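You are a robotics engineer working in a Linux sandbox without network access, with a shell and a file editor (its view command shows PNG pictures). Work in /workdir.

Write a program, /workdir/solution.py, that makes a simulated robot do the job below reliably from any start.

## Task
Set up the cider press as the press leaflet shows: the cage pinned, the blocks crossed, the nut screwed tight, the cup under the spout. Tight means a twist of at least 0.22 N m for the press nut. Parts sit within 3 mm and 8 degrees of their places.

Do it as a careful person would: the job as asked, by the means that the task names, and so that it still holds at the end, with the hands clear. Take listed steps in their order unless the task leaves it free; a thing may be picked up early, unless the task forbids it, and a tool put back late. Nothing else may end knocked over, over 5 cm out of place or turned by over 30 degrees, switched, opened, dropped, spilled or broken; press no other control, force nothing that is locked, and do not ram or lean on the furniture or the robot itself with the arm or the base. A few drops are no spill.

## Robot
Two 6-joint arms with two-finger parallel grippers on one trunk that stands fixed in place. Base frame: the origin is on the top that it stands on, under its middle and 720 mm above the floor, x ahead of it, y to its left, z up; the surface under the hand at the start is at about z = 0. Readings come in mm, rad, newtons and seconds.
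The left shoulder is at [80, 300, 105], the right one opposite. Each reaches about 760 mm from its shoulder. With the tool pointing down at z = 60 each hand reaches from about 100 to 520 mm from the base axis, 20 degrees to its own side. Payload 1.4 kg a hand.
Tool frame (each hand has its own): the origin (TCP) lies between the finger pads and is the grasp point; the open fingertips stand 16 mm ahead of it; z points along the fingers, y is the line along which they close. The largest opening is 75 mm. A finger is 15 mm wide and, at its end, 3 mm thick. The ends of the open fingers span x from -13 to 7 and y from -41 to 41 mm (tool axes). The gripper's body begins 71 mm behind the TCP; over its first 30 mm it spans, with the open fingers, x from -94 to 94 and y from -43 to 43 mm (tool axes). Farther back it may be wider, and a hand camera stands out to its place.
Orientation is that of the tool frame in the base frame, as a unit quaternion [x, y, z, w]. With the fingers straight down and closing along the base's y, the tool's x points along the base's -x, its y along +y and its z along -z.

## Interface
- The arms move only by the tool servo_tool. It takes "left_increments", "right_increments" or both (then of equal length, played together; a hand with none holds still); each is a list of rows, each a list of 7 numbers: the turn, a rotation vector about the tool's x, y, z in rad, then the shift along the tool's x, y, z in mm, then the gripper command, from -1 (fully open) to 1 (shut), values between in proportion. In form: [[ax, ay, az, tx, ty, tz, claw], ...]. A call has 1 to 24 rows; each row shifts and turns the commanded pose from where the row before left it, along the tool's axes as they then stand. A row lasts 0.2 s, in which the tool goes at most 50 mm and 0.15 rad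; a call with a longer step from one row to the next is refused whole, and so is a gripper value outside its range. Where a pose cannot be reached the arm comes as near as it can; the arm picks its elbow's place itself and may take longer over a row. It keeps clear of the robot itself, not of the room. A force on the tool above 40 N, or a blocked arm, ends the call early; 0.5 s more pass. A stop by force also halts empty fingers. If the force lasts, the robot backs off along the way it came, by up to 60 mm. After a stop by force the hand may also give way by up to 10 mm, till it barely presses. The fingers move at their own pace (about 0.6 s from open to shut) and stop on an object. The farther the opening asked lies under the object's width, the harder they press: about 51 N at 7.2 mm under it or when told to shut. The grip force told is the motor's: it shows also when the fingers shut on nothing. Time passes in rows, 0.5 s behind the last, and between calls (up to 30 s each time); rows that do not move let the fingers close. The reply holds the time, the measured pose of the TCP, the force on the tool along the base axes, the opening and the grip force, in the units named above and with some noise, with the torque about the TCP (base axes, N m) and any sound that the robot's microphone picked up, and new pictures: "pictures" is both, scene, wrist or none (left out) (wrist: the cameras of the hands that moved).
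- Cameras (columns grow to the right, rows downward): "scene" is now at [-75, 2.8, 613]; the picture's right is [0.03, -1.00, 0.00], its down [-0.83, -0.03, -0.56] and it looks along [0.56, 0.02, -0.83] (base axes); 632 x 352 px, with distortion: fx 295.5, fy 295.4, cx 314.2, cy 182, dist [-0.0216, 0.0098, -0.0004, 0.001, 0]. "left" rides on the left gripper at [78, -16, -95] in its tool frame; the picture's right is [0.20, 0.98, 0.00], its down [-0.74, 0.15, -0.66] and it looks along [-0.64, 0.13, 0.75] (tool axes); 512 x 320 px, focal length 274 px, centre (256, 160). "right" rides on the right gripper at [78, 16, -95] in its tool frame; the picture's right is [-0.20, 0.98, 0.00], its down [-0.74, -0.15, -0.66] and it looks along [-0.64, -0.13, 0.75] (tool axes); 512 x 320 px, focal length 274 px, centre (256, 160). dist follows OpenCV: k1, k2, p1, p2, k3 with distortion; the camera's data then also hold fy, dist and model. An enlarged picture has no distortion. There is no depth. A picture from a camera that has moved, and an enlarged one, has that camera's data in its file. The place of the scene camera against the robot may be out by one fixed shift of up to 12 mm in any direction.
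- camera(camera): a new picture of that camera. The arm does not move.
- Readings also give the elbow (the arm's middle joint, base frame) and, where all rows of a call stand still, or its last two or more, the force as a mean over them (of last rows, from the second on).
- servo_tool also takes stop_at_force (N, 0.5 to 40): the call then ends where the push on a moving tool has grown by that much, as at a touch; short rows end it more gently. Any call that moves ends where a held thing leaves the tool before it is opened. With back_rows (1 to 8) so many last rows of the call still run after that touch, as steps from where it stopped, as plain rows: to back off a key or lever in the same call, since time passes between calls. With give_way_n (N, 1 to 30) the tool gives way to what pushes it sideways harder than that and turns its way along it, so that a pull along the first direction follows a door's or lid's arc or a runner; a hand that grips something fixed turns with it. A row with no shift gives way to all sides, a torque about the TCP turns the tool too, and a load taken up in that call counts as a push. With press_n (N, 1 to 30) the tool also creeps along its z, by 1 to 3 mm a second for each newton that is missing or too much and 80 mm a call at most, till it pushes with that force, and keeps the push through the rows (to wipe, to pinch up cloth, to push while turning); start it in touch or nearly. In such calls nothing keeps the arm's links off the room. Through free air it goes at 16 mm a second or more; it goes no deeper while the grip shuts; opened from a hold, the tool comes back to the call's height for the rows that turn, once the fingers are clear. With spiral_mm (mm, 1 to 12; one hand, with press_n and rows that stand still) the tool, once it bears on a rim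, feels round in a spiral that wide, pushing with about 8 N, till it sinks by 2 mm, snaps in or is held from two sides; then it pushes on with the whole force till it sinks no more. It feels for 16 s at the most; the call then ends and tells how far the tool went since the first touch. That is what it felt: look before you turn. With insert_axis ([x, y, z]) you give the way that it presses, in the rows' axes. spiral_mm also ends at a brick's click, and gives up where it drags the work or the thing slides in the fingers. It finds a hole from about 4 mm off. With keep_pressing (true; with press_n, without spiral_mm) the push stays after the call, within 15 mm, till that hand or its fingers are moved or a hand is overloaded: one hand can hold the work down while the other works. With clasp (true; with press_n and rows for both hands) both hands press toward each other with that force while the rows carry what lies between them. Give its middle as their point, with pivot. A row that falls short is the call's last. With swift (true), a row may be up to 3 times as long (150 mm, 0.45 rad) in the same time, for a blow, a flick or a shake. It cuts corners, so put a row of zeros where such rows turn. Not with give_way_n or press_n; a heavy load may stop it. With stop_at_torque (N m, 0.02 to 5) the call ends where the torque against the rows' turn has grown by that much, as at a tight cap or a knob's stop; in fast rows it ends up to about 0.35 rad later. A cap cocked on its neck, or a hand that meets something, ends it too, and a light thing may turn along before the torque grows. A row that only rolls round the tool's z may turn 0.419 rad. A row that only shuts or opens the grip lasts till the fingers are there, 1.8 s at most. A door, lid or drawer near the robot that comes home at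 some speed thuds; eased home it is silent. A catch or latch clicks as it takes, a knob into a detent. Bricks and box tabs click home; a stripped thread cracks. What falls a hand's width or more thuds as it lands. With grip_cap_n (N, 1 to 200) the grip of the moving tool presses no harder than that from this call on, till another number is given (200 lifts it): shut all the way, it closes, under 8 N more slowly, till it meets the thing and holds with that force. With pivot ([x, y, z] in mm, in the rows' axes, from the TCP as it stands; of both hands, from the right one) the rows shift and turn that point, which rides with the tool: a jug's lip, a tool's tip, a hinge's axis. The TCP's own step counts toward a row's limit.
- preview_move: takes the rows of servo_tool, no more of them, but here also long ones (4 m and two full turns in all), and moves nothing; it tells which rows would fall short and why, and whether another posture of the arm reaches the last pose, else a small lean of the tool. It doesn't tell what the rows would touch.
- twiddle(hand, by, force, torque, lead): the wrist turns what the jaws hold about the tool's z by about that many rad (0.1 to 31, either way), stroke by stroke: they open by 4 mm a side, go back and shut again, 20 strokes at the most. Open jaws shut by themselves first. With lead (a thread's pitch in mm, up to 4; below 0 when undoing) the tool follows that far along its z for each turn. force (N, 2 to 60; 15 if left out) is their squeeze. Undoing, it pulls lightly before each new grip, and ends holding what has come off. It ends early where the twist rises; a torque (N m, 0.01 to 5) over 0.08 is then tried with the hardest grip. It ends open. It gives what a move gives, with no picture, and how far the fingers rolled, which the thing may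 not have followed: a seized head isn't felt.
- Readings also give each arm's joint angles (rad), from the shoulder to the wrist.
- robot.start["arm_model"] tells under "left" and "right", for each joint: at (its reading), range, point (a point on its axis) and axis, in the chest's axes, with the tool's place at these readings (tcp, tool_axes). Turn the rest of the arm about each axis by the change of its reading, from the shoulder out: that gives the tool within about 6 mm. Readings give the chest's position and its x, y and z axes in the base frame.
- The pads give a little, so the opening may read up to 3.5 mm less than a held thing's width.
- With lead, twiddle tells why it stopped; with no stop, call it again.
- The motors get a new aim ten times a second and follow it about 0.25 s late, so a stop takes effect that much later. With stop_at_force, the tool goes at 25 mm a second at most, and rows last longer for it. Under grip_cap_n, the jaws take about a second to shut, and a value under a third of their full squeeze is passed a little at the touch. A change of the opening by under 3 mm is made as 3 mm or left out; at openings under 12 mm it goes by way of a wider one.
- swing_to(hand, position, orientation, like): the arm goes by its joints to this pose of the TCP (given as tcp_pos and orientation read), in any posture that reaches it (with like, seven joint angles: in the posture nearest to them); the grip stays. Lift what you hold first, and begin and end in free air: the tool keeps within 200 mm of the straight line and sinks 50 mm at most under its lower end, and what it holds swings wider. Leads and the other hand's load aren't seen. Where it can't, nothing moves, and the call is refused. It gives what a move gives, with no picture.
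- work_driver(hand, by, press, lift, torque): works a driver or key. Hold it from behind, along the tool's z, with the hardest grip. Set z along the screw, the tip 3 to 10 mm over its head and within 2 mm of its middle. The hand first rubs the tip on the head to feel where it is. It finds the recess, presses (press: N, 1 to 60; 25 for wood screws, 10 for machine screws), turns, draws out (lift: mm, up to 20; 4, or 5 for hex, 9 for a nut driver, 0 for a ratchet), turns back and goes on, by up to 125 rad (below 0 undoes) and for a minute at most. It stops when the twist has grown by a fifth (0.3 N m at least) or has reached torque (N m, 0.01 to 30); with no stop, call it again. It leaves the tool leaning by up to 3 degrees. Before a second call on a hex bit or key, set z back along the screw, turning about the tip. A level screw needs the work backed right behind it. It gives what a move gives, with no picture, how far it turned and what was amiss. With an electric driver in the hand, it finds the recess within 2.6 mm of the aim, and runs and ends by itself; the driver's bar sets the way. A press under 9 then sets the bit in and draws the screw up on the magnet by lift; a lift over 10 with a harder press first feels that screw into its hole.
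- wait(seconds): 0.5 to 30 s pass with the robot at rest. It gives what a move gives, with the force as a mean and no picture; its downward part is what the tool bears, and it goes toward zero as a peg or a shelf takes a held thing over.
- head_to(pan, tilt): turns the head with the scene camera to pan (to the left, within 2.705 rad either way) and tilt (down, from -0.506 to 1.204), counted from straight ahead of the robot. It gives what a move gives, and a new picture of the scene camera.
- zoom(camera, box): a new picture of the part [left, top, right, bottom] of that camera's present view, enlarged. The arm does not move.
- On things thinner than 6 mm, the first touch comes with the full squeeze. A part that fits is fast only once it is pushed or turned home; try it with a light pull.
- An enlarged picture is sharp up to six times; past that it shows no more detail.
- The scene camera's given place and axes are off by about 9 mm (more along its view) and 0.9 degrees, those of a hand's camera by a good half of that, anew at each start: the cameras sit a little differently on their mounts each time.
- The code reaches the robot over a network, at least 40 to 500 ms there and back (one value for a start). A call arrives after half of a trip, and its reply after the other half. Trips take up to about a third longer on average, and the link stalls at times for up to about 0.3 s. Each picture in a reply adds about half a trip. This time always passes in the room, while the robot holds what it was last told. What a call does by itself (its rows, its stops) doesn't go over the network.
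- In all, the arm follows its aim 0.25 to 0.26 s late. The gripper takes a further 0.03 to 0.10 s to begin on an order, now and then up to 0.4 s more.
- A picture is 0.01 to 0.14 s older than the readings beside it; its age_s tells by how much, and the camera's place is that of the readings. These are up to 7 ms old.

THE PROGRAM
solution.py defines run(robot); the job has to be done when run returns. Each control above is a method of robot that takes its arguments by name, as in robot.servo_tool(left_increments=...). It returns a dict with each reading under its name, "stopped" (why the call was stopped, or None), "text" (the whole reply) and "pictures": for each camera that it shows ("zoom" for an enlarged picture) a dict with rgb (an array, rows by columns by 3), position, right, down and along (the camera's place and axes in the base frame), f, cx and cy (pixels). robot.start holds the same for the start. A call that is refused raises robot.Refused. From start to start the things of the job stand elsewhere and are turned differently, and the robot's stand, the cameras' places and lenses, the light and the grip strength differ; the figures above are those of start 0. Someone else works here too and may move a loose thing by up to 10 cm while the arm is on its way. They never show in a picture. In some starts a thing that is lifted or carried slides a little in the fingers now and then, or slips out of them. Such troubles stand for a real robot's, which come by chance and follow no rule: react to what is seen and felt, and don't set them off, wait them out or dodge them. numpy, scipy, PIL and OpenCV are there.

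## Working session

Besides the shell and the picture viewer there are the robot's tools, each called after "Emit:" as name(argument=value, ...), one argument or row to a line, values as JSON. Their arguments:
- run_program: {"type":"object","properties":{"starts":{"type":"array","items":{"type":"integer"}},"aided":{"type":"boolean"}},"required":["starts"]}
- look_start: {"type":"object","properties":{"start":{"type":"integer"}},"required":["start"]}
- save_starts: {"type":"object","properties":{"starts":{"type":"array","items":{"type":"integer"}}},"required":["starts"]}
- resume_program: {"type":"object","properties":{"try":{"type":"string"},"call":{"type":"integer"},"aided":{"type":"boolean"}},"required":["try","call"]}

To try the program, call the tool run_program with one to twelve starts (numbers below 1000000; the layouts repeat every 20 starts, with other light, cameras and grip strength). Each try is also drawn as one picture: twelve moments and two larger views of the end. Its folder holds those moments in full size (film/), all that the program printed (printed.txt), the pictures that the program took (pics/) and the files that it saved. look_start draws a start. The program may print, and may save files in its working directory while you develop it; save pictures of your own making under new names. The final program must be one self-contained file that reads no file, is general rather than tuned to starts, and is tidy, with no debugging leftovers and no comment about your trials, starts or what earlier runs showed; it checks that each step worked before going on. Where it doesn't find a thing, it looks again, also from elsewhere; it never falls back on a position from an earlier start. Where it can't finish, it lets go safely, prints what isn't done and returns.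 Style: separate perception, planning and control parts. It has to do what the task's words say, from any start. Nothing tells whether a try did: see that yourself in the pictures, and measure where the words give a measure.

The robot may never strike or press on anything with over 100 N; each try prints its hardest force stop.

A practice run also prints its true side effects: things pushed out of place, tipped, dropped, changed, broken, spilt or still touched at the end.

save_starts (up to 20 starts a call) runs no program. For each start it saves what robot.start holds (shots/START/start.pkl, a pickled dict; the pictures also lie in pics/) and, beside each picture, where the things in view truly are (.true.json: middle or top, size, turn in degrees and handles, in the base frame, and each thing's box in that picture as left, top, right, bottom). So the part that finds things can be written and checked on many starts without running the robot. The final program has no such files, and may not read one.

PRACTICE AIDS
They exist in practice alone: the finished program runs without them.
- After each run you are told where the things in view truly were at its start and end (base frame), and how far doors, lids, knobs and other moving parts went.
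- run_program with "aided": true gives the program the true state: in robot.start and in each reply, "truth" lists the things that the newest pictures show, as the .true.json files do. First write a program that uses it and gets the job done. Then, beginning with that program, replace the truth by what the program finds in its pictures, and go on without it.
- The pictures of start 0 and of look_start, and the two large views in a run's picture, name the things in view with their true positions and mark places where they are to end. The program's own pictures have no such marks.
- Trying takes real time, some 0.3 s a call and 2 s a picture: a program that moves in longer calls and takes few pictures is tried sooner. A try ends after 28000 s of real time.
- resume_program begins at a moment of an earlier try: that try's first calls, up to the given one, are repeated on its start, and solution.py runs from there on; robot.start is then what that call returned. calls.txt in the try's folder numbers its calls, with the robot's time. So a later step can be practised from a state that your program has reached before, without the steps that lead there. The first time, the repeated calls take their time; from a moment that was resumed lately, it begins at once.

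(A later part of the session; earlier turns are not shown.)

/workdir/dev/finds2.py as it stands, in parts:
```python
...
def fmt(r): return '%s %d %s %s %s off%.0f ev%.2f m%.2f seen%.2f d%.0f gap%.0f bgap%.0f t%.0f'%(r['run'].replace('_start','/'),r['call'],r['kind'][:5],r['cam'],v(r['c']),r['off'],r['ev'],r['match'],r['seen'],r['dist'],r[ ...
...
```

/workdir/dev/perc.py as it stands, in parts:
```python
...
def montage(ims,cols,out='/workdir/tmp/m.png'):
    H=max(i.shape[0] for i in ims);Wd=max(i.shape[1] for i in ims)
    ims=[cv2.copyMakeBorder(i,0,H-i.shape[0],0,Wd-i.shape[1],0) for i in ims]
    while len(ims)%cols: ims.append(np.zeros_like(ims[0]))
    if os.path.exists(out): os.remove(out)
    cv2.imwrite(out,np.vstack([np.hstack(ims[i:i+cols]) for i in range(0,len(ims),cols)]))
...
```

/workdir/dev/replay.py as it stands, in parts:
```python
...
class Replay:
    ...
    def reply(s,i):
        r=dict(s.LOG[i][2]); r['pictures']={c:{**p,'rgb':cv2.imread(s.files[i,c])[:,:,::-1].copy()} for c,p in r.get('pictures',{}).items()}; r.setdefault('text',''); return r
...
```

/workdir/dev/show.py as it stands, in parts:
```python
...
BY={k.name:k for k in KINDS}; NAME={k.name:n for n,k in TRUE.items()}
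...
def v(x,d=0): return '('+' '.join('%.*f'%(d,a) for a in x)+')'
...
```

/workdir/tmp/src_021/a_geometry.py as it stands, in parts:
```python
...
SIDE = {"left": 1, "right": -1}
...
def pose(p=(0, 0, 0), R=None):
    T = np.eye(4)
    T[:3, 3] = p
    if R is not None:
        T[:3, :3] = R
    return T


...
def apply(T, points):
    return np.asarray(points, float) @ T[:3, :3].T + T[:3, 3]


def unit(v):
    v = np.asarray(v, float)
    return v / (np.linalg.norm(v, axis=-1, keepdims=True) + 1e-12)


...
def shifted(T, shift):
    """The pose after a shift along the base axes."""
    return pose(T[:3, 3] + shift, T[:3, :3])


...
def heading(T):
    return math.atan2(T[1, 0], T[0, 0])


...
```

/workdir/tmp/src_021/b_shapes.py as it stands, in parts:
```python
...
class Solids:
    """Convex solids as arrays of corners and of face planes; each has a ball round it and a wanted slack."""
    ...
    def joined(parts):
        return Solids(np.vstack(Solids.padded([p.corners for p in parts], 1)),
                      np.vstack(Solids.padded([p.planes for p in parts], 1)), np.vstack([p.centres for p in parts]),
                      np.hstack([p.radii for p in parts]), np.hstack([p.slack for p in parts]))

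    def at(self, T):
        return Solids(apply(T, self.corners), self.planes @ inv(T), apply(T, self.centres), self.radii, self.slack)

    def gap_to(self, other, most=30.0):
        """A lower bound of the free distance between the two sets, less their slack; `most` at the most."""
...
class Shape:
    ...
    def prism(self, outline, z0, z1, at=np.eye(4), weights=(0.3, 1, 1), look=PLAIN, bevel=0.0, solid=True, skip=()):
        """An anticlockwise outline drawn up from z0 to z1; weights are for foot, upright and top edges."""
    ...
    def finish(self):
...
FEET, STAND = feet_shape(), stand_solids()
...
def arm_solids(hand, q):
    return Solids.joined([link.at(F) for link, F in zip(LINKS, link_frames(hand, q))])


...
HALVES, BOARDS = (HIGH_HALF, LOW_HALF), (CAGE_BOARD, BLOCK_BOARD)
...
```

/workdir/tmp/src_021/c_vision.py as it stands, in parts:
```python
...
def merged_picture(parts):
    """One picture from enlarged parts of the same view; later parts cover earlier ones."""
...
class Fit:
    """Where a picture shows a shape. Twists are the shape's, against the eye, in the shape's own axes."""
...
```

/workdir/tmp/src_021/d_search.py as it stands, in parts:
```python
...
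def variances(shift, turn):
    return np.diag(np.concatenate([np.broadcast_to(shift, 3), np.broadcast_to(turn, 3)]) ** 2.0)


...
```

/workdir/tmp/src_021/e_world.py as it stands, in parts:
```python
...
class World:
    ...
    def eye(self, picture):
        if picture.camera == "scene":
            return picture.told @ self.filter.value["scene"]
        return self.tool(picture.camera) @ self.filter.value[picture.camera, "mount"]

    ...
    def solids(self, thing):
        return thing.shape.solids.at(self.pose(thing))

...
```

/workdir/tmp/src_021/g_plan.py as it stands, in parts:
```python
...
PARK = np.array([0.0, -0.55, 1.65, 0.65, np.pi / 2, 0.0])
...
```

```bash
cd /workdir; ls runs/021_start88 runs/021_start88/pics | head -30; cat dev/perc.py; cat dev/finds.py; cat dev/finds2.py; cat dev/refind.py; ls shots | tr '\n' ' '
```

```text
runs/021_start88:
calls.txt
film
film.png
log.pkl
pics
printed.txt
solution.py

runs/021_start88/pics:
000_left.json
000_left.png
000_right.json
000_right.png
000_scene.json
000_scene.png
006_scene.json
006_scene.png
007_zoom.json
007_zoom.png
008_zoom.json
008_zoom.png
009_zoom.json
009_zoom.png
010_zoom.json
010_zoom.png
011_zoom.json
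011_zoom.png
012_zoom.json
012_zoom.png
"""perc.py RUN from to [show calls..]: replays a try's perception with the present source and compares it with the truth.
   LOGGED=1: draws the logged estimate instead (fast)"""
from show import *
from replay import Replay
import cv2
def overlay(W,P,sc=2,things=None,eye=None,most=130):
    im=cv2.resize(P.rgb[:,:,::-1],None,fx=sc,fy=sc,interpolation=cv2.INTER_CUBIC); im=np.clip((im/255.)**0.6*280,0,255).astype('u1')
    if not most: return im
    th=things or [(t.shape,W.pose(t)) for t in W.things if not t.lost]; eye=W.eye(P) if eye is None else eye
    rb=Watcher.robot_blockers(type('o',(),{'world':W}),P) if W else []
    if W and P.camera!='scene': th.append((fingers_shape(W.gap[P.camera]),W.tool(P.camera)))
    for k,(sh,T) in enumerate(th):
        own=isinstance(sh,Group)
        s=Samples(sh,T,P,eye,[(o.solids.at(X),-0.3) for o,X in th if X is not T]+([] if own else rb),most=most)
        for p in s.pixels: cv2.circle(im,tuple(np.round((p+0.5)*sc*4-2).astype(int)),4,(255,255,0) if own else (0,255,0),-1,cv2.LINE_AA,2)
    return im
def montage(ims,cols,out='/workdir/tmp/m.png'):
    H=max(i.shape[0] for i in ims);Wd=max(i.shape[1] for i in ims)
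    ims=[cv2.copyMakeBorder(i,0,H-i.shape[0],0,Wd-i.shape[1],0) for i in ims]
    while len(ims)%cols: ims.append(np.zeros_like(ims[0]))
    if os.path.exists(out): os.remove(out)
    cv2.imwrite(out,np.vstack([np.hstack(ims[i:i+cols]) for i in range(0,len(ims),cols)]))
def replay(run,upto=10**9,each=None,before=None):
    R=Replay(run); OPS={}
    for e in R.EV:
        if 'op' in e: OPS.setdefault(e['call'],[]).append(e)
    W=World(R.start); V=Watcher(R,W); S=type('S',(),{})(); S.W,S.V,S.R,S.P=W,V,R,None
    def match(rec):
        n,T,h=rec[:3]; c=apply(T,BY[n].shape.centre); ts=[t for t in W.things if t.kind.name==n and t.hand==h]
        t=min(ts,key=lambda t:norm(W.centre(t)-c),default=None)
        return t if t and norm(W.centre(t)-c)<45 else None
    def unpack(x,M):
        if isinstance(x,dict) and 'thing' in x: return None if x['thing'] is None else M[x['thing']]
        if isinstance(x,dict) and 'picture' in x: return S.P
        if isinstance(x,list): return [y for y in (unpack(y,M) for y in x) if y is not None]
        return tuple(unpack(y,M) for y in x) if isinstance(x,tuple) else x
    zooms=[]; V.table_picture=lambda: merged_picture(zooms[-7:]); last=[]
    for i,(n,kw,r) in enumerate(R.LOG):
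        if i>upto: break
        if 'refused' in r: continue
        if i and 'clock' in r: W.take(r)
        S.i,S.reply=i,r
        if n in('camera','zoom','head_to'):
            c,d=list(R.reply(i)['pictures'].items())[0]
            if n=='head_to': V.scene=d
            elif n=='zoom': zooms=zooms[-7:]+[d]; S.P=Picture(d,'scene')
            else: S.P=Picture(d,c); W.take_picture(S.P)
        for o in OPS.get(i,[]):
            M=[match(rec) for rec in o['before']]
            if len(o['before'])<len(last):
                for rec in last:
                    if not any(b[0]==rec[0] and norm((b[1]-rec[1])[:3,3])<1 for b in o['before']) and match(rec) and match(rec) not in M: W.things.remove(match(rec))
            last=o['after']; V.fallen={BY[k] for k in o['fallen']}
            for t,rec in zip(M,o['before']):
                if t: t.fitted,t.turns=rec[4:6]
            if i==0: h=list(SIDE)[OPS[0].index(o) if OPS[0][0] is o else 1]; S.P=Picture(R.start['pictures'][h],h)
            args=unpack(o['args'],M); S.focus=args[1] if o['op']=='observe' and len(args)>1 else []
            if args and args[0] is None: print(i,'no thing for',o['op']); continue
            if o['op'] in('turn_frame','attach'):
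                t=args[0]; T=o['before'][M.index(t)][1]
                W.turn_frame(t,min(turns(t.kind.folds or 360),key=lambda s:-np.trace(inv(W.pose(t)@s)@T)))
            if before: before(S,o)
            S.shown=getattr(V if hasattr(V,o['op']) else W,o['op'])(*args,**o['kw'])
            if each: each(S,o)
        if each and i not in OPS and n in('camera','zoom'): S.focus=[]; each(S,{'op':'picture'})
    return S
def errors(S,ts):
    out=[]
    for t in ts:
        if t.kind.name not in CENTRE: continue
        T=S.W.pose(t); c=apply(T,CENTRE[t.kind.name]); tr=true_of(S.reply.get('truth',[]),t.kind.name,c)
        if tr: out.append('%s%s%s%s %s t%.0f/%d'%(t.kind.name[:4],'*'*bool(t.hand),'' if t in S.shown else '?','L'*bool(t.lost),v(c-tr['centre'],1),np.degrees(tilt(T)),tr['tilt']))
    return ' | '.join(out)
if __name__=='__main__':
    run=sys.argv[1]; a,b=map(int,sys.argv[2:4]); show=list(map(int,sys.argv[4:])); ims=[]
    def each(S,o):
        if a<=S.i and o['op']=='observe': print(S.i,S.P.camera[0],errors(S,S.focus or S.shown),'doubt %.1f %.1f'%tuple(S.W.doubt(h) for h in SIDE))
        if S.i in show and o['op'] in('observe','picture','survey','search'):
            ims.append(overlay(S.W,S.P,float(os.environ.get('SC',1.25)),most=int(os.environ.get('MOST',130)))); cv2.putText(ims[-1],str(S.i),(3,16),0,0.6,(0,255,255),2)
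    replay(run,b,each)
    if ims: montage(ims,int(os.environ.get('COLS',2)))
"""finds.py PART N: features of every logged find, true or false -> tmp/finds{PART}.pkl"""
import sys,glob; sys.path.insert(0,'/workdir/dev')
from perc import *
runs=sorted(os.path.basename(r) for p in ('013','014','015','020','021') for r in glob.glob(f'/workdir/runs/{p}_*'))[int(sys.argv[1])::int(sys.argv[2])]
rows=[]
for run in runs:
    try: R=Replay(run)
    except Exception as x: print(run,x); continue
    for e in R.EV:
        if e.get('op') not in('survey','search'): continue
        new=[r for r in e['after'] if BY[r[0]] in PARTS and not any(b[0]==r[0] and norm(apply(b[1],CENTRE[b[0]])-apply(r[1],CENTRE[r[0]]))<14 for b in e['before'])]
        if not new: continue
        i=e['call']; cam,d=list(R.reply(i)['pictures'].items())[0]; cam='scene' if cam=='zoom' else cam
        P=merged_picture([R.reply(k)['pictures']['zoom'] for k in range(i-6,i+1)]) if e['op']=='survey' else Picture(d,cam)
        truth=[t for k in range(max(i-8,0),min(i+12,len(R.LOG))) for t in R.LOG[k][2].get('truth',[])]
        for r in new:
            kind=BY[r[0]]; T=r[1]; c=apply(T,CENTRE[r[0]])
            names=[NAME[k.name] for k in (HALVES if kind in HALVES else (kind,))]
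            off=min([norm(np.array(t['centre'])-c) for t in truth if t['name'] in names],default=999)
            rest=[(BY[o[0]],o[1]) for o in e['after'] if o is not r]
            bl=[(k.shape.solids.at(X),-0.3) for k,X in rest if k not in BOARDS]+[(STAND,-0.3)]
            bl+=[(arm_solids(h,PARK),3) for h in SIDE] if cam=='scene' else [(fingers_shape(75).solids.at(e['tools'][cam]),1.5)]
            f=Finder(P,e['eye'],np.array(TABLE),bl).fit(kind,T)
            rows.append(dict(run=run,call=i,kind=r[0],cam=cam[0] if e['op']=='search' else 'S',T=T,c=c,off=off,ev=f.evidence,match=f.match,seen=f.seen,n=len(f.samples),rest=[(k.name,X) for k,X in rest],dist=norm(e['eye'][:3,3]-c),first=i<30,
                 hit=getattr(f,'hit',None),index=f.samples.index,weight=f.samples.weight,eye=e['eye']))
pickle.dump(rows,open(f'/workdir/tmp/finds{sys.argv[1]}.pkl','wb')); print(len(rows))
import sys; sys.path.insert(0,'/workdir/dev')
from perc import *
rows=[r for k in (0,1) for r in pickle.load(open(f'/workdir/tmp/finds{k}.pkl','rb'))]
for r in rows:
    kind=BY[r['kind']]; S=kind.shape.solids.at(r['T'])
    oth=[BY[k].shape.solids.at(X) for k,X in r['rest'] if BY[k] not in BOARDS]; bd=[BY[k].shape.solids.at(X) for k,X in r['rest'] if BY[k] in BOARDS]
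    r['gap']=S.gap_to(Solids.joined(oth+[STAND])); r['bgap']=S.gap_to(Solids.joined(bd)) if bd else 30; r['tilt']=np.degrees(tilt(r['T']))
def fmt(r): return '%s %d %s %s %s off%.0f ev%.2f m%.2f seen%.2f d%.0f gap%.0f bgap%.0f t%.0f'%(r['run'].replace('_start','/'),r['call'],r['kind'][:5],r['cam'],v(r['c']),r['off'],r['ev'],r['match'],r['seen'],r['dist'],r['gap'],r['bgap'],r['tilt'])
if __name__=='__main__':
    real=[r for r in rows if r['off']<25]; ghost=[r for r in rows if r['off']>=25]; print(len(real),len(ghost))
    for r in ghost: print('G',fmt(r))
    for r in real:
        if r['ev']<0.56 or r['gap']<-3: print('r',fmt(r))
"""refind.py RUN..: the searches after a fall, again with the present finder"""
import sys; sys.path.insert(0,'/workdir/dev')
from perc import *
import time
for run in sys.argv[1:]:
    R=Replay(run); n=0
    for e in R.EV:
        if e.get('op')=='search' and e['fallen'] and R.LOG[e['call']][0]=='zoom' and n<3:
            i=e['call']; P=Picture(R.reply(i)['pictures']['zoom'],'scene'); box=np.clip(e['args'][1],*TABLE); floors=e['args'][2] if len(e['args'])>2 else (0,)
            have=lambda k:[r for r in e['before'] if r[0]==k]
            bl=[(BY[r[0]].shape.solids.at(r[1]),-0.3) for r in e['before'] if r[0] not in('cage board','block board','leaflet')]+[(STAND,-0.3)]+[(arm_solids(h,PARK),3) for h in SIDE]
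            for k in e['fallen']:
                kind=BY[k]
                if len(have(k))>=kind.count: continue
                n+=1; t0=time.time(); F=Finder(P,e['eye'],box,bl,floors,[LEAFLET.shape.solids.at(r[1]) for r in have('leaflet')])
                f=F.best(kind,[apply(r[1],kind.shape.centre) for r in have(k)],True,True); c=apply(f.pose,CENTRE[k]); tr=true_of(R.reply(i).get('truth',[]),k,c)
                print(run,i,k,len(floors),c.round(),'t%.0f ev %.2f'%(np.degrees(tilt(f.pose)),f.evidence),tr and (v(c-tr['centre'],0),tr['tilt']),'was',len([r for r in e['after'] if r[0]==k])>len(have(k)),'%.0fs'%(time.time()-t0),flush=True)
0 1 10 11 12 13 14 15 16 17 18 19 2 3 4 5 6 7 8 9 
```

```bash
cd /workdir; cat src/c_vision.py
```

```text
# ======================================================================================
# Perception: edges of shapes in pictures
# ======================================================================================

class Picture:
    """A picture without distortion, as smoothed channels of brightness, redness and yellowness."""

    def __init__(self, data, camera):
        self.camera, self.rgb = camera, np.asarray(data["rgb"])
        self.f, self.middle = float(data["f"]), np.array([data["cx"], data["cy"]], float) - 0.5
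        self.height, self.width = self.rgb.shape[:2]
        u, _, v = np.linalg.svd(np.array([data["right"], data["down"], data["along"]], float).T)
        self.told = pose(data["position"], u @ v)
        logs = np.log(cv2.GaussianBlur(self.rgb.astype(np.float32), (0, 0), 0.7) + 25)
        self.channels = cv2.transform(logs, np.array([[0.35, 0.45, 0.2], [1.5, -1.5, 0], [0, 1, -1]], np.float32))

    def project(self, eye, points):
        local = (np.asarray(points, float) - eye[:3, 3]) @ eye[:3, :3]
        depth = np.maximum(local[..., 2], 1.0)
        return local[..., :2] / depth[..., None] * self.f + self.middle, depth

    def rays(self, eye, pixels):
        flat = (np.asarray(pixels, float) - self.middle) / self.f
        return np.concatenate([flat, np.ones(flat.shape[:-1] + (1,))], -1) @ eye[:3, :3].T

    def holds(self, pixels, border=2):
        return ((pixels > border) & (pixels < [self.width - 1 - border, self.height - 1 - border])).all(-1)

    def steps_across(self, pixels, normals, looks, reach):
        """Edge strength (0 to 1) at each whole pixel of offset along the normals, and the exact offsets."""
        across = np.arange(-reach - 3, reach + 4)
        tangents = normals[:, ::-1] * [1, -1]
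        strip = 0
        for side in (-1.5, 0, 1.5):
            at = (pixels + side * tangents)[:, None] + across[None, :, None] * normals[:, None]
            strip = strip + cv2.remap(self.channels, at.astype(np.float32), None, cv2.INTER_LINEAR,
                                      borderMode=cv2.BORDER_REPLICATE) / 3
        step = strip[:, 2:] - strip[:, :-2]
        size = np.sqrt((step ** 2).sum(-1))
        wrong = ((looks == DARK)[:, None] & (step[..., 0] < 0)) | ((looks == RED)[:, None] & (step[..., 1] > 0))
        size = np.where(wrong, 0.2 * size, size)
        before, here, after = size[:, 1:-3], size[:, 2:-2], size[:, 3:-1]
        sharp = np.maximum(here - 0.25 * (size[:, :-4] + size[:, 4:]), 0) ** 2
        strength = np.where((here >= before) & (here > after), sharp / (sharp + 0.045 ** 2), 0) * (0.75 + 0.25 * here / (here + 0.3))
        return strength, across[3:-3] + 0.5 * (before - after) / np.minimum(before - 2 * here + after, -1e-6).clip(max=-1e-6)


def merged_picture(parts):
    """One picture from enlarged parts of the same view; later parts cover earlier ones."""
    f = max(part["f"] for part in parts)
    base, grow = parts[0], f / parts[0]["f"]
    size = np.round(np.array(base["rgb"].shape[1::-1]) * grow).astype(int)
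    middle = np.array([base["cx"], base["cy"]]) * grow
    rgb = np.zeros((size[1], size[0], 3), np.uint8)
    for part in parts:
        scale = f / part["f"]
        corner = middle - 0.5 - scale * (np.array([part["cx"], part["cy"]]) - 0.5)
        cv2.warpAffine(np.ascontiguousarray(part["rgb"]), np.column_stack([scale * np.eye(2), corner]), tuple(size),
                       rgb, cv2.INTER_CUBIC, cv2.BORDER_TRANSPARENT)
    return Picture({**base, "rgb": rgb, "f": f, "cx": middle[0], "cy": middle[1]}, "scene")


def shown_edges(shape, eye_at):
    """Which edges face an eye at this place in the shape's frame, and which are outlines."""
    toward = unit(eye_at - (shape.a + shape.b) / 2)
    facing1, facing2 = (toward * shape.n1).sum(1), (toward * shape.n2).sum(1)
    outline = (facing1 > 0) != (facing2 > 0)
    return np.nonzero(outline | (~shape.smooth & (np.minimum(facing1, facing2) > 0.08)))[0], outline


class Samples:
    """Points along the edges of a shape that a picture should show."""

    def __init__(self, shape, T, picture, eye, blockers=(), most=260):
        eye_local = apply(inv(T), eye[:3, 3])
        shown, outline = shown_edges(shape, eye_local)
        (a, depth_a), (b, depth_b) = (picture.project(eye, apply(T, p[shown])) for p in (shape.a, shape.b))
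        ahead = np.minimum(depth_a, depth_b) > 15
        outside = ((np.maximum(a, b) < 0) | (np.minimum(a, b) > [picture.width, picture.height])).any(1)
        lengths = np.linalg.norm(b - a, axis=1) * ahead
        whole, lengths = lengths.sum(), lengths * ~outside
        self.spacing = max(3.0, lengths.sum() / (1.6 * most))
        k, share = spread_over(lengths, self.spacing)
        index = shown[k]
        local = shape.a[index] + share[:, None] * (shape.b - shape.a)[index]
        points = apply(T, local)
        pixels, depth = picture.project(eye, points)
        outward = (shape.n1 + shape.n2)[index]
        keep = picture.holds(pixels)
        self.framed = keep.sum() * self.spacing / max(whole, 1.0)
        keep[keep] = ~shape.solids.hide(local[keep], eye_local, -0.6)
        self.in_view = keep.sum()
        for solids, margin in blockers:
            keep[keep] = ~solids.hide(points[keep], eye[:3, 3], margin)
        normals = unit((b - a)[k][:, ::-1] * [1, -1])
        beyond = picture.project(eye, apply(T, local + 0.2 * outward))[0] - pixels
        normals *= np.where((beyond * normals).sum(1) < 0, -1, 1)[:, None]
        self.index, self.share, self.local, self.points = index[keep], share[keep], local[keep], points[keep]
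        self.pixels, self.depth, self.normals = pixels[keep], depth[keep], normals[keep]
        self.outline = outline[self.index]
        self.look = np.where(self.outline, shape.look[self.index], PLAIN)
        self.weight = shape.weight[self.index] * np.where(self.outline, 1, 0.6)
        self.scale = picture.f / self.depth
        flat = (self.pixels - picture.middle) / picture.f
        pull = np.column_stack([self.normals, -(self.normals * flat).sum(1)]) * self.scale[:, None] @ eye[:3, :3].T
        self.jacobian = np.hstack([pull, np.cross(self.points, pull)])

    def __len__(self):
        return len(self.index)

    def tint(self, picture):
        """The usual step of each channel from outside the outline to inside it."""
        spots, across = self.pixels[self.outline], (self.scale[:, None] * self.normals)[self.outline]
        if not len(spots):
            return np.zeros(3)
        inside, outside = (cv2.remap(picture.channels, at[None].astype(np.float32), None, cv2.INTER_LINEAR)[0]
                           for at in (spots - 3 * across, spots + 10 * across))
        return np.median(inside - outside, axis=0)


def edge_maps(channels, spread, floor=0.05):
    """Eight maps, one for each direction of the edge normal, of how near such an edge lies."""
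    gx, gy = (cv2.Sobel(channels, cv2.CV_32F, *d, scale=0.25) for d in ((1, 0), (0, 1)))
    xx, yy, xy = (gx * gx).sum(-1), (gy * gy).sum(-1), (gx * gy).sum(-1)
    size, angle = np.sqrt(xx + yy), 0.5 * np.arctan2(2 * xy, xx - yy)
    sharp = np.maximum(size - cv2.GaussianBlur(size, (0, 0), 2.5), 0) ** 2
    strength = sharp / (sharp + (floor / 2) ** 2)
    sector = np.round(angle * 16 / np.pi).astype(np.int8) % 16
    kernel = cv2.getStructuringElement(cv2.MORPH_ELLIPSE, (2 * spread + 1,) * 2)
    maps = []
    for k in range(8):
        share = np.roll(np.array([1, 0.9, 0.35] + [0] * 11 + [0.35, 0.9], np.float32), 2 * k)
        near = cv2.GaussianBlur(cv2.dilate(strength * share[sector], kernel), (0, 0), 0.7 * spread)
        maps.append(near - 0.5 * cv2.blur(near, (10 * spread + 1,) * 2))
    return maps


def sectors(normals):
    return np.round(np.arctan2(normals[:, 1], normals[:, 0]) * 8 / np.pi).astype(int) % 8


def peaks(score, count, apart):
    """The best few maxima of a map as (value, column, row)."""
    score, found = score.copy(), []
    for _ in range(count):
        _, value, _, (x, y) = cv2.minMaxLoc(score)
        found.append((value, x, y))
        cv2.circle(score, (x, y), apart, -9, -1)
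    return found


def likely_shifts(picture, samples, shift_cov, slack):
    """Shifts in the picture that lay the samples on edges; `slack` is the misfit left after shifting."""
    shrink = float(np.clip(slack / 1.5, 1, 4))
    reach = int(min(3.2 * math.sqrt(np.linalg.eigvalsh(shift_cov)[1]), 260) / shrink) + 2
    spots = samples.pixels / shrink
    corner = np.floor(spots.min(0)) - reach
    size = (np.ceil(spots.max(0)) - corner).astype(int) + reach + 2
    source = picture.channels if shrink < 1.3 else cv2.GaussianBlur(picture.channels, (0, 0), 0.4 * shrink)
    patch = cv2.warpAffine(source, np.array([[shrink, 0, corner[0] * shrink], [0, shrink, corner[1] * shrink]]),
                           tuple(size), flags=cv2.WARP_INVERSE_MAP | cv2.INTER_LINEAR, borderMode=cv2.BORDER_REPLICATE)
    maps, span = edge_maps(patch, 1 if slack < 1.5 else 2), 2 * reach + 1
    score = np.zeros((span, span), np.float32)
    for (x, y), k, weight in zip(np.round(spots - corner).astype(int) - reach, sectors(samples.normals), samples.weight):
        score += weight * maps[k][y:y + span, x:x + span]
    shifts = np.stack(np.meshgrid(*[np.arange(-reach, reach + 1) * shrink] * 2), -1)
    far = ((shifts @ np.linalg.inv(shift_cov)) * shifts).sum(-1)
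    best = peaks((score / samples.weight.sum() - 0.004 * far).astype(np.float32), 3, 4)
    return [shifts[y, x] for value, x, y in best if value >= best[0][0] - 0.08]


class Fit:
    """Where a picture shows a shape. Twists are the shape's, against the eye, in the shape's own axes."""

    SCATTER = np.vstack([np.zeros(6), np.random.default_rng(0).normal(size=(39, 6))])

    def __init__(self, shape, T, picture, eye, cov, blockers=(), shifts=True):
        self.shape, self.prior, self.picture, self.eye, self.blockers = shape, T, picture, eye, blockers
        self.cov, self.stiffness = cov, np.linalg.inv(cov + 1e-10 * np.eye(6))
        self.pose, self.twist, self.match, self.seen, self.score = T, np.zeros(6), 0.0, 0.0, -1.0
        self.samples = samples = Samples(shape, T, picture, eye, blockers)
        if len(samples) < 10:
            return
        starts = self.starts(samples) if shifts else [(np.zeros(6), cov)]
        tries = [self.refine(start, spread, 40) for start, spread in starts]
        tries = [t for t in tries if t]
        result = max(tries, key=lambda t: t["score"]) if tries else None
        for reach in (5, 3):
            result = result and self.refine(result["twist"], result["cov"] * 30, 8 if reach > 3 else 1, reach)
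        if result:
            self.__dict__.update(result)

    def starts(self, samples):
        J = samples.jacobian @ adjoint(self.prior)
        if np.sqrt(((J @ self.cov) * J).sum(1)).mean() < 3.5:
            return [(np.zeros(6), self.cov)]
        middle, step = samples.local.mean(0), np.diag([0.1] * 3 + [0.001] * 3)
        here = self.picture.project(self.eye, apply(self.prior, middle))[0]
        A = np.array([(self.picture.project(self.eye, apply(moved(self.prior, d), middle))[0] - here) / d.sum()
                      for d in step]).T
        shift_cov = A @ self.cov @ A.T + 4 * np.eye(2)
        gain = self.cov @ A.T @ np.linalg.inv(shift_cov)
        left = self.cov - gain @ A @ self.cov
        slack = math.sqrt(max(((J @ left) * J).sum(1).mean() - 3.5, 0.5))
        return [(gain @ shift, left) for shift in likely_shifts(self.picture, samples, shift_cov, slack)]

    def refine(self, start, spread, count, reach=None):
        """Draws `count` scattered guesses onto the nearest edges and keeps the best."""
        T = moved(self.prior, start)
        samples = Samples(self.shape, T, self.picture, self.eye, self.blockers)
        if len(samples) < 10:
            return None
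        J = samples.jacobian @ adjoint(T)
        values, vectors = np.linalg.eigh(spread)
        guesses = self.SCATTER[:count] @ (vectors * np.sqrt(values.clip(0))).T
        sigma = np.sqrt(((J @ spread) * J).sum(1).mean())
        reach = reach or int(np.clip(3 * sigma + 2, 4, 36))
        strength, offset = self.picture.steps_across(samples.pixels, samples.normals, samples.look, reach)
        order = np.argsort(-strength, axis=1)[:, :2 + reach // 5]
        strength, offset = (np.take_along_axis(v, order, 1).astype(np.float32) for v in (strength, offset))
        noise = np.hypot(0.45, 0.22 * samples.scale)
        trust = samples.weight * np.minimum(samples.spacing / samples.scale / 6, 1) / noise ** 2
        outer = (J[:, :, None] * J[:, None]).reshape(-1, 36)
        for widening in np.geomspace(max(reach / 6, 0.8), 0.3, 7 if count > 1 else 4):
            width = np.hypot(widening, 1.5 * noise).astype(np.float32)
            miss = (offset - (guesses @ J.T).astype(np.float32)[..., None]) / width[:, None]
            pull = strength ** 2 * np.exp(-0.5 * miss ** 2)
            total = pull.sum(-1)
            weight = trust * total / (total + 0.3)
            information = (weight @ outer).reshape(-1, 6, 6)
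            drive = (weight * (pull * offset).sum(-1) / (total + 1e-9)) @ J
            guesses = np.linalg.solve(information + self.stiffness, (drive - self.stiffness @ start)[..., None])[..., 0]
        miss = (offset - (guesses @ J.T)[..., None]) / (2 * noise[:, None])
        hit = (strength * np.exp(-0.5 * miss ** 2)).max(-1)
        match = hit @ samples.weight / samples.weight.sum()
        far = (((start + guesses) @ self.stiffness) * (start + guesses)).sum(1)
        score = match - 0.003 * far
        k = score.argmax()
        found = moved(T, guesses[k])
        return {"pose": found, "twist": twist_between(self.prior, found), "match": match[k], "score": score[k],
                "far": far[k], "information": information[k], "drive": drive[k] + information[k] @ start,
                "cov": np.linalg.inv(information[k] + self.stiffness), "samples": samples, "hit": hit[k],
                "seen": len(samples) / max(samples.in_view, 1)}


def mark_shows(kind, T, picture, eye, blockers):
    """How strongly the edges that tell a kind from its look-alikes show at this pose."""
    samples = Samples(kind.mark, T, picture, eye, [(kind.shape.solids.at(T), -0.8), *blockers], most=80)
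    if len(samples) < 6:
        return 0.35
    strength = picture.steps_across(samples.pixels, samples.normals, samples.look, 1 + int(samples.scale.mean()))[0]
    return strength.max(1) @ samples.weight / samples.weight.sum()
```

```bash
cd /workdir; export OMP_NUM_THREADS=1 OPENBLAS_NUM_THREADS=1; ls runs | grep -E '^0(13|14|15|20|21)_' | tr '\n' ' '; cat > dev/table.py <<'EOF'
"""table.py RUN..: fits the table's outline in the first survey picture"""
import sys; sys.path.insert(0,'/workdir/dev')
from perc import *
s=Shape(); s.prism([(-83,-672),(717,-672),(717,329),(518,528),(-83,528)],-25,0,weights=(0,0,1),skip=(4,)); TOP=s.finish()
ims=[]
for run in sys.argv[1:]:
    R=Replay(run); e=next(e for e in R.EV if e.get('op')=='survey'); i=e['call']
    P=merged_picture([R.reply(k)['pictures']['zoom'] for k in range(i-6,i+1)])
    bl=[(BY[r[0]].shape.solids.at(r[1]),3) for r in e['after']]+[(STAND,3)]+[(arm_solids(h,PARK),8) for h in SIDE]
    f=Fit(TOP,np.eye(4),P,e['eye'],variances([50,50,2],[0.003,0.003,0.01]),bl)
    press=next(r[1] for r in e['after'] if r[0]=='press')
    print(run,v(f.pose[:3,3]),'%.1f'%np.degrees(heading(f.pose)),'match %.2f n %d'%(f.match,len(f.samples)),'press',v(press[:3,3]))
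    im=P.rgb[:,:,::-1].copy()
    for p in f.samples.pixels: cv2.circle(im,tuple(np.round(p).astype(int)),4,(0,255,0),-1)
    ims.append(cv2.resize(im,(780,int(780*im.shape[0]/im.shape[1])),interpolation=cv2.INTER_AREA))
montage(ims[:6],2)
EOF
cd dev; python3 table.py 021_start85 021_start88 021_start91 021_start96 015_start60 020_start80 2>&1 | tail
```

```text
013_start44 013_start51 013_start55 013_start56 013_start57 013_start59 014_start41 014_start45 014_start46 014_start47 014_start49 014_start50 014_start53 014_start56 014_start58 014_start60 014_start63 014_start68 015_start1 015_start2 015_start28 015_start3 015_start4 015_start43 015_start56 015_start63 015_start67 015_start68 015_start75 015_start79 020_start80 020_start81 020_start82 020_start84 020_start85 020_start86 020_start89 020_start92 020_start94 020_start97 020_start98 020_start99 021_start78 021_start83 021_start85 021_start87 021_start88 021_start90 021_start91 021_start92 021_start93 021_start95 021_start96 021_start99 Traceback (most recent call last):
  File "/workdir/dev/table.py", line 7, in <module>
    R=Replay(run); e=next(e for e in R.EV if e.get('op')=='survey'); i=e['call']
  File "/workdir/dev/replay.py", line 17, in __init__
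    s.LOG,s.EV,s.files=pic_files(run); s.i=0; s.upto=upto; s.start=s.reply(0)
                       ~~~~~~~~~^^^^^
  File "/workdir/dev/replay.py", line 7, in pic_files
    LOG,EV=pickle.load(open(f'/workdir/runs/{run}/log.pkl','rb')); files=sorted(glob.glob(f'/workdir/runs/{run}/pics/*.png'),key=lambda f:int(os.path.basename(f).split('_')[0])); out={}; k=0
                       ~~~~^^^^^^^^^^^^^^^^^^^^^^^^^^^^^^^^^^^^^
FileNotFoundError: [Errno 2] No such file or directory: '/workdir/runs/015_start60/log.pkl'
```

```bash
cd /workdir/dev; export OMP_NUM_THREADS=1 OPENBLAS_NUM_THREADS=1; python3 table.py 021_start85 021_start88 021_start91 021_start96 014_start60 020_start80 $(ls ../runs | grep -E '^0(14|15|20|21)_' | grep -vE 'start(85|88|91|96|60|80)$') 2>&1 | tail -50
```

```text
021_start85 (2 3 2) -0.0 match 0.82 n 230 press (292 -156 0)
021_start88 (2 2 2) 0.1 match 0.84 n 230 press (292 -156 0)
021_start91 (2 53 2) -0.0 match 0.82 n 225 press (292 -105 0)
021_start96 (2 52 2) 0.1 match 0.84 n 237 press (292 -105 0)
014_start60 (-54 49 1) -0.1 match 0.83 n 203 press (235 -110 0)
020_start80 (-48 53 2) 0.0 match 0.83 n 200 press (242 -106 0)
014_start41 (4 8 2) -0.3 match 0.84 n 217 press (293 -151 0)
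014_start45 (8 -6 2) 0.0 match 0.83 n 234 press (298 -164 0)
014_start46 (5 62 1) -0.5 match 0.83 n 241 press (293 -98 0)
014_start47 (4 16 2) 0.2 match 0.84 n 226 press (294 -142 0)
014_start49 (13 -6 1) -0.3 match 0.84 n 222 press (301 -166 0)
014_start50 (0 -5 2) -0.4 match 0.85 n 236 press (288 -165 0)
014_start53 (18 15 -0) -0.9 match 0.84 n 226 press (304 -147 -0)
014_start56 (6 67 3) -0.1 match 0.85 n 231 press (296 -93 0)
014_start58 (0 7 1) 0.7 match 0.85 n 230 press (292 -148 0)
014_start63 (22 9 2) 0.2 match 0.85 n 257 press (312 -149 0)
014_start68 (-7 3 2) -0.5 match 0.83 n 226 press (281 -158 0)
015_start1 (2 3 2) -0.0 match 0.85 n 217 press (292 -156 0)
015_start2 (2 3 2) 0.0 match 0.85 n 242 press (292 -156 0)
015_start28 (3 2 2) -0.0 match 0.82 n 234 press (292 -156 0)
015_start3 (2 3 2) 0.0 match 0.85 n 247 press (292 -156 0)
015_start4 (2 2 2) -0.0 match 0.83 n 217 press (292 -156 0)
015_start43 (3 3 2) 0.0 match 0.85 n 250 press (292 -156 0)
015_start56 (1 53 2) -0.0 match 0.85 n 232 press (292 -105 0)
015_start63 (2 2 2) 0.1 match 0.85 n 243 press (292 -156 0)
015_start67 (2 2 2) 0.0 match 0.85 n 225 press (292 -156 0)
015_start68 (3 3 2) -0.0 match 0.83 n 233 press (292 -156 0)
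015_start75 (2 3 2) -0.1 match 0.85 n 216 press (292 -156 0)
015_start79 (2 2 2) 0.0 match 0.85 n 234 press (292 -156 0)
020_start81 (2 3 2) -0.0 match 0.85 n 212 press (292 -156 0)
020_start82 (3 3 2) -0.0 match 0.82 n 244 press (292 -156 0)
020_start84 (3 2 2) 0.0 match 0.80 n 225 press (292 -156 0)
020_start86 (2 52 2) 0.0 match 0.84 n 244 press (292 -105 0)
020_start89 (2 3 2) -0.0 match 0.83 n 217 press (292 -156 0)
020_start92 (2 2 2) -0.0 match 0.86 n 229 press (292 -156 0)
020_start94 (2 3 2) -0.1 match 0.85 n 213 press (292 -156 0)
020_start97 (3 3 2) -0.1 match 0.84 n 208 press (292 -156 0)
020_start98 (3 2 2) -0.0 match 0.84 n 228 press (292 -156 0)
020_start99 (2 3 2) -0.0 match 0.85 n 238 press (292 -155 0)
021_start78 (2 3 2) -0.0 match 0.85 n 230 press (292 -156 0)
021_start83 (3 3 2) -0.0 match 0.83 n 250 press (291 -156 0)
021_start87 (2 2 2) 0.0 match 0.86 n 223 press (292 -156 0)
021_start90 (2 3 2) 0.0 match 0.85 n 236 press (292 -156 0)
021_start92 (2 2 2) 0.0 match 0.86 n 228 press (292 -156 0)
021_start93 (3 3 2) 0.0 match 0.85 n 217 press (292 -156 0)
021_start95 (3 3 2) -0.0 match 0.82 n 215 press (292 -155 0)
021_start99 (2 3 2) 0.0 match 0.85 n 238 press (292 -155 0)
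```

View /workdir/tmp/m.png

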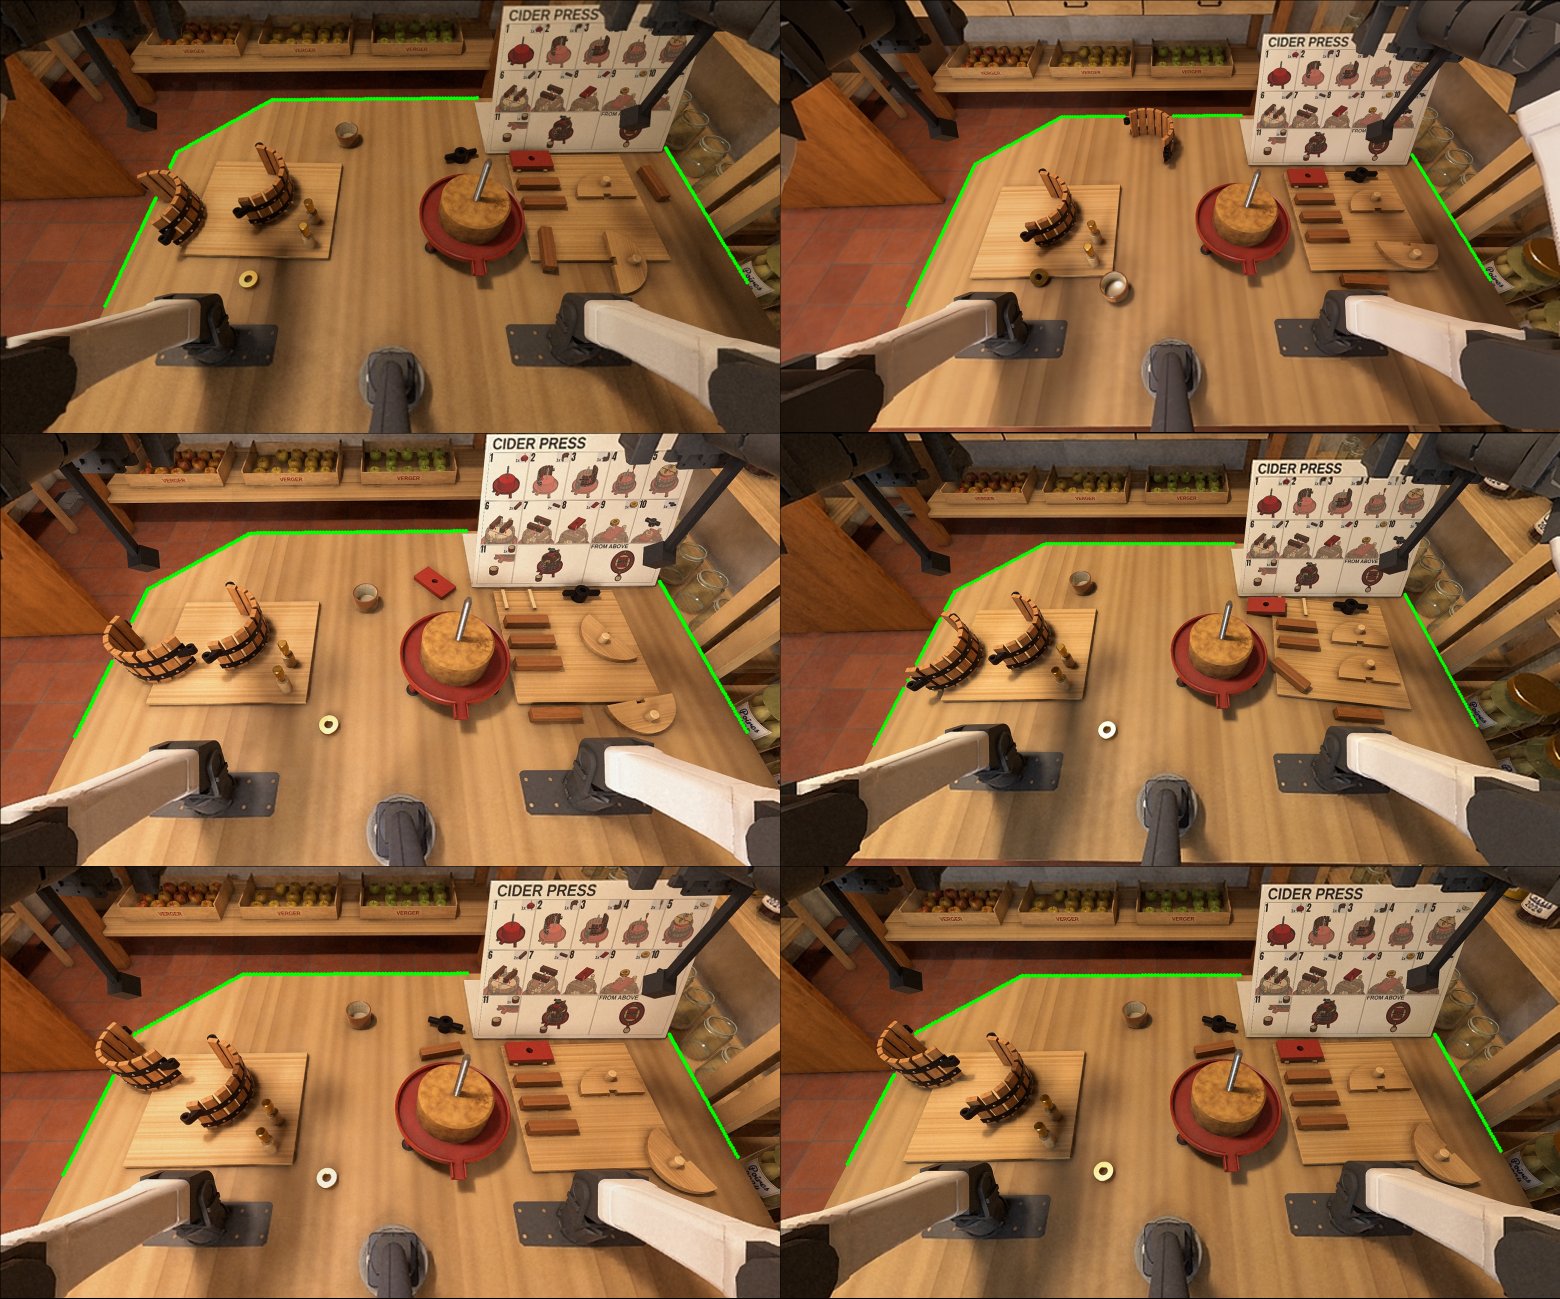

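```bash
cd /workdir/dev; export OMP_NUM_THREADS=1 OPENBLAS_NUM_THREADS=1; cat > finds3.py <<'EOF'
from finds2 import *
def slid_gap(r,zs):
    kind=BY[r['kind']]; T=r['T']; c=apply(T,kind.shape.centre); ray=unit(c-r['eye'][:3,3]); low=apply(T,kind.shape.hull)[:,2].min()
    oth=Solids.joined([BY[k].shape.solids.at(X) for k,X in r['rest'] if BY[k] not in BOARDS and BY[k] is not kind]+[STAND])
    return max(kind.shape.solids.at(shifted(T,ray*(z-low)/ray[2])).gap_to(oth) for z in zs)
for r in rows:
    g=slid_gap(r,(0,10))
    if r['off']>=25: print('G %.0f'%g,fmt(r))
    elif g<-3: print('r %.0f'%g,fmt(r))
EOF
python3 finds3.py
```

```text
G -8 014/41 12 block S (414 466 20) off813 ev0.37 m0.70 seen0.39 d901 gap-16 bgap-3 t6
r -4 014/41 12 low-e S (319 434 52) off9 ev0.69 m0.74 seen0.98 d813 gap-16 bgap-0 t14
r -10 014/41 37 low-e s (324 444 49) off6 ev0.74 m0.76 seen0.98 d823 gap-10 bgap-2 t8
G 30 015/56 12 block S (202 298 23) off560 ev0.50 m0.59 seen1.00 d706 gap30 bgap-5 t24
G 30 020/82 42 cup l (589 517 32) off507 ev0.62 m0.70 seen1.00 d524 gap30 bgap30 t22
G 30 020/98 384 block s (198 -398 12) off123 ev0.80 m0.87 seen1.00 d776 gap30 bgap6 t0
G 30 021/85 648 block l (575 535 17) off726 ev0.39 m0.68 seen1.00 d389 gap30 bgap30 t23
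G -8 021/85 694 block r (363 -53 21) off149 ev-0.54 m0.00 seen0.00 d430 gap-9 bgap30 t12
G 30 021/85 767 block l (558 474 19) off663 ev0.62 m0.71 seen0.70 d344 gap30 bgap30 t28
G -9 021/85 829 block r (361 -53 20) off149 ev-0.55 m0.00 seen0.00 d423 gap-10 bgap30 t12
G -11 021/88 23 block r (396 -442 11) off99 ev0.43 m0.47 seen0.90 d309 gap-11 bgap-11 t0
G -20 021/88 526 block r (391 -109 20) off149 ev0.44 m0.70 seen0.25 d391 gap-22 bgap30 t10
G 30 021/88 529 block l (564 521 19) off708 ev0.63 m0.72 seen1.00 d371 gap30 bgap30 t26
G -17 021/88 564 block r (434 -348 26) off239 ev0.37 m0.56 seen0.29 d308 gap-20 bgap-8 t10
G -8 021/88 566 block r (465 -432 10) off299 ev0.72 m0.77 seen0.57 d332 gap-9 bgap-12 t3
G 30 013/56 12 block S (211 335 10) off596 ev0.54 m0.63 seen1.00 d729 gap30 bgap-17 t26
G 20 013/59 257 lid S (211 -488 27) off25 ev0.69 m0.69 seen1.00 d840 gap13 bgap1 t0
G 30 014/45 47 pin l (457 369 44) off256 ev0.52 m0.65 seen0.42 d381 gap30 bgap-1 t1
G 28 014/47 26 block l (219 330 18) off635 ev0.53 m0.63 seen0.45 d303 gap26 bgap-4 t1
G 30 014/56 12 block S (211 335 10) off596 ev0.54 m0.63 seen1.00 d729 gap30 bgap-17 t26
G -32 014/56 26 block l (81 331 16) off616 ev-0.58 m0.00 seen0.00 d343 gap-35 bgap30 t18
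G 30 014/56 481 block l (5 615 15) off755 ev0.25 m0.37 seen1.00 d473 gap30 bgap30 t0
G 30 014/56 491 block S (194 421 13) off518 ev0.55 m0.65 seen1.00 d774 gap30 bgap-13 t26
G 30 014/56 509 block r (253 -656 15) off286 ev-0.50 m0.00 seen0.00 d407 gap30 bgap30 t1
G -8 014/68 627 washe S (424 -496 16) off723 ev0.25 m0.41 seen0.53 d908 gap-14 bgap-2 t12
G 4 014/68 640 washe r (62 -381 19) off849 ev0.60 m0.68 seen1.00 d354 gap-4 bgap30 t53
G -7 014/68 673 washe S (423 -497 16) off801 ev0.55 m0.78 seen0.30 d908 gap-14 bgap-2 t11
G -9 014/68 714 washe S (424 -496 17) off746 ev0.30 m0.49 seen0.57 d908 gap-15 bgap-2 t13
G -8 014/68 736 washe S (424 -496 16) off774 ev0.28 m0.44 seen0.59 d908 gap-15 bgap-2 t12
G 30 015/2 107 pin S (237 8 44) off41 ev0.53 m0.53 seen1.00 d650 gap30 bgap30 t9
G 30 020/84 42 cup l (611 546 16) off566 ev0.63 m0.69 seen0.72 d422 gap30 bgap30 t21
G 21 020/99 591 nut r (438 -140 14) off327 ev0.42 m0.59 seen0.33 d448 gap23 bgap30 t12
G 8 020/99 638 nut r (414 -124 17) off347 ev0.47 m0.72 seen0.35 d422 gap7 bgap30 t92
G -7 020/99 689 nut r (392 -113 20) off362 ev0.51 m0.77 seen0.34 d397 gap-8 bgap30 t29
G 6 020/99 737 nut r (415 -122 18) off348 ev0.46 m0.67 seen0.42 d421 gap4 bgap30 t93
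G 5 020/99 776 nut r (413 -124 19) off347 ev0.44 m0.69 seen0.20 d420 gap-1 bgap30 t1
G 18 020/99 827 nut r (429 -133 14) off335 ev0.46 m0.65 seen0.27 d438 gap17 bgap30 t0
G 30 021/83 36 cup l (607 470 30) off374 ev0.66 m0.72 seen1.00 d490 gap30 bgap30 t22
G 30 021/83 176 cup l (645 501 15) off413 ev0.59 m0.68 seen0.64 d431 gap30 bgap30 t9
G 30 021/83 808 cup l (640 488 18) off400 ev0.56 m0.66 seen0.64 d424 gap30 bgap30 t8
```

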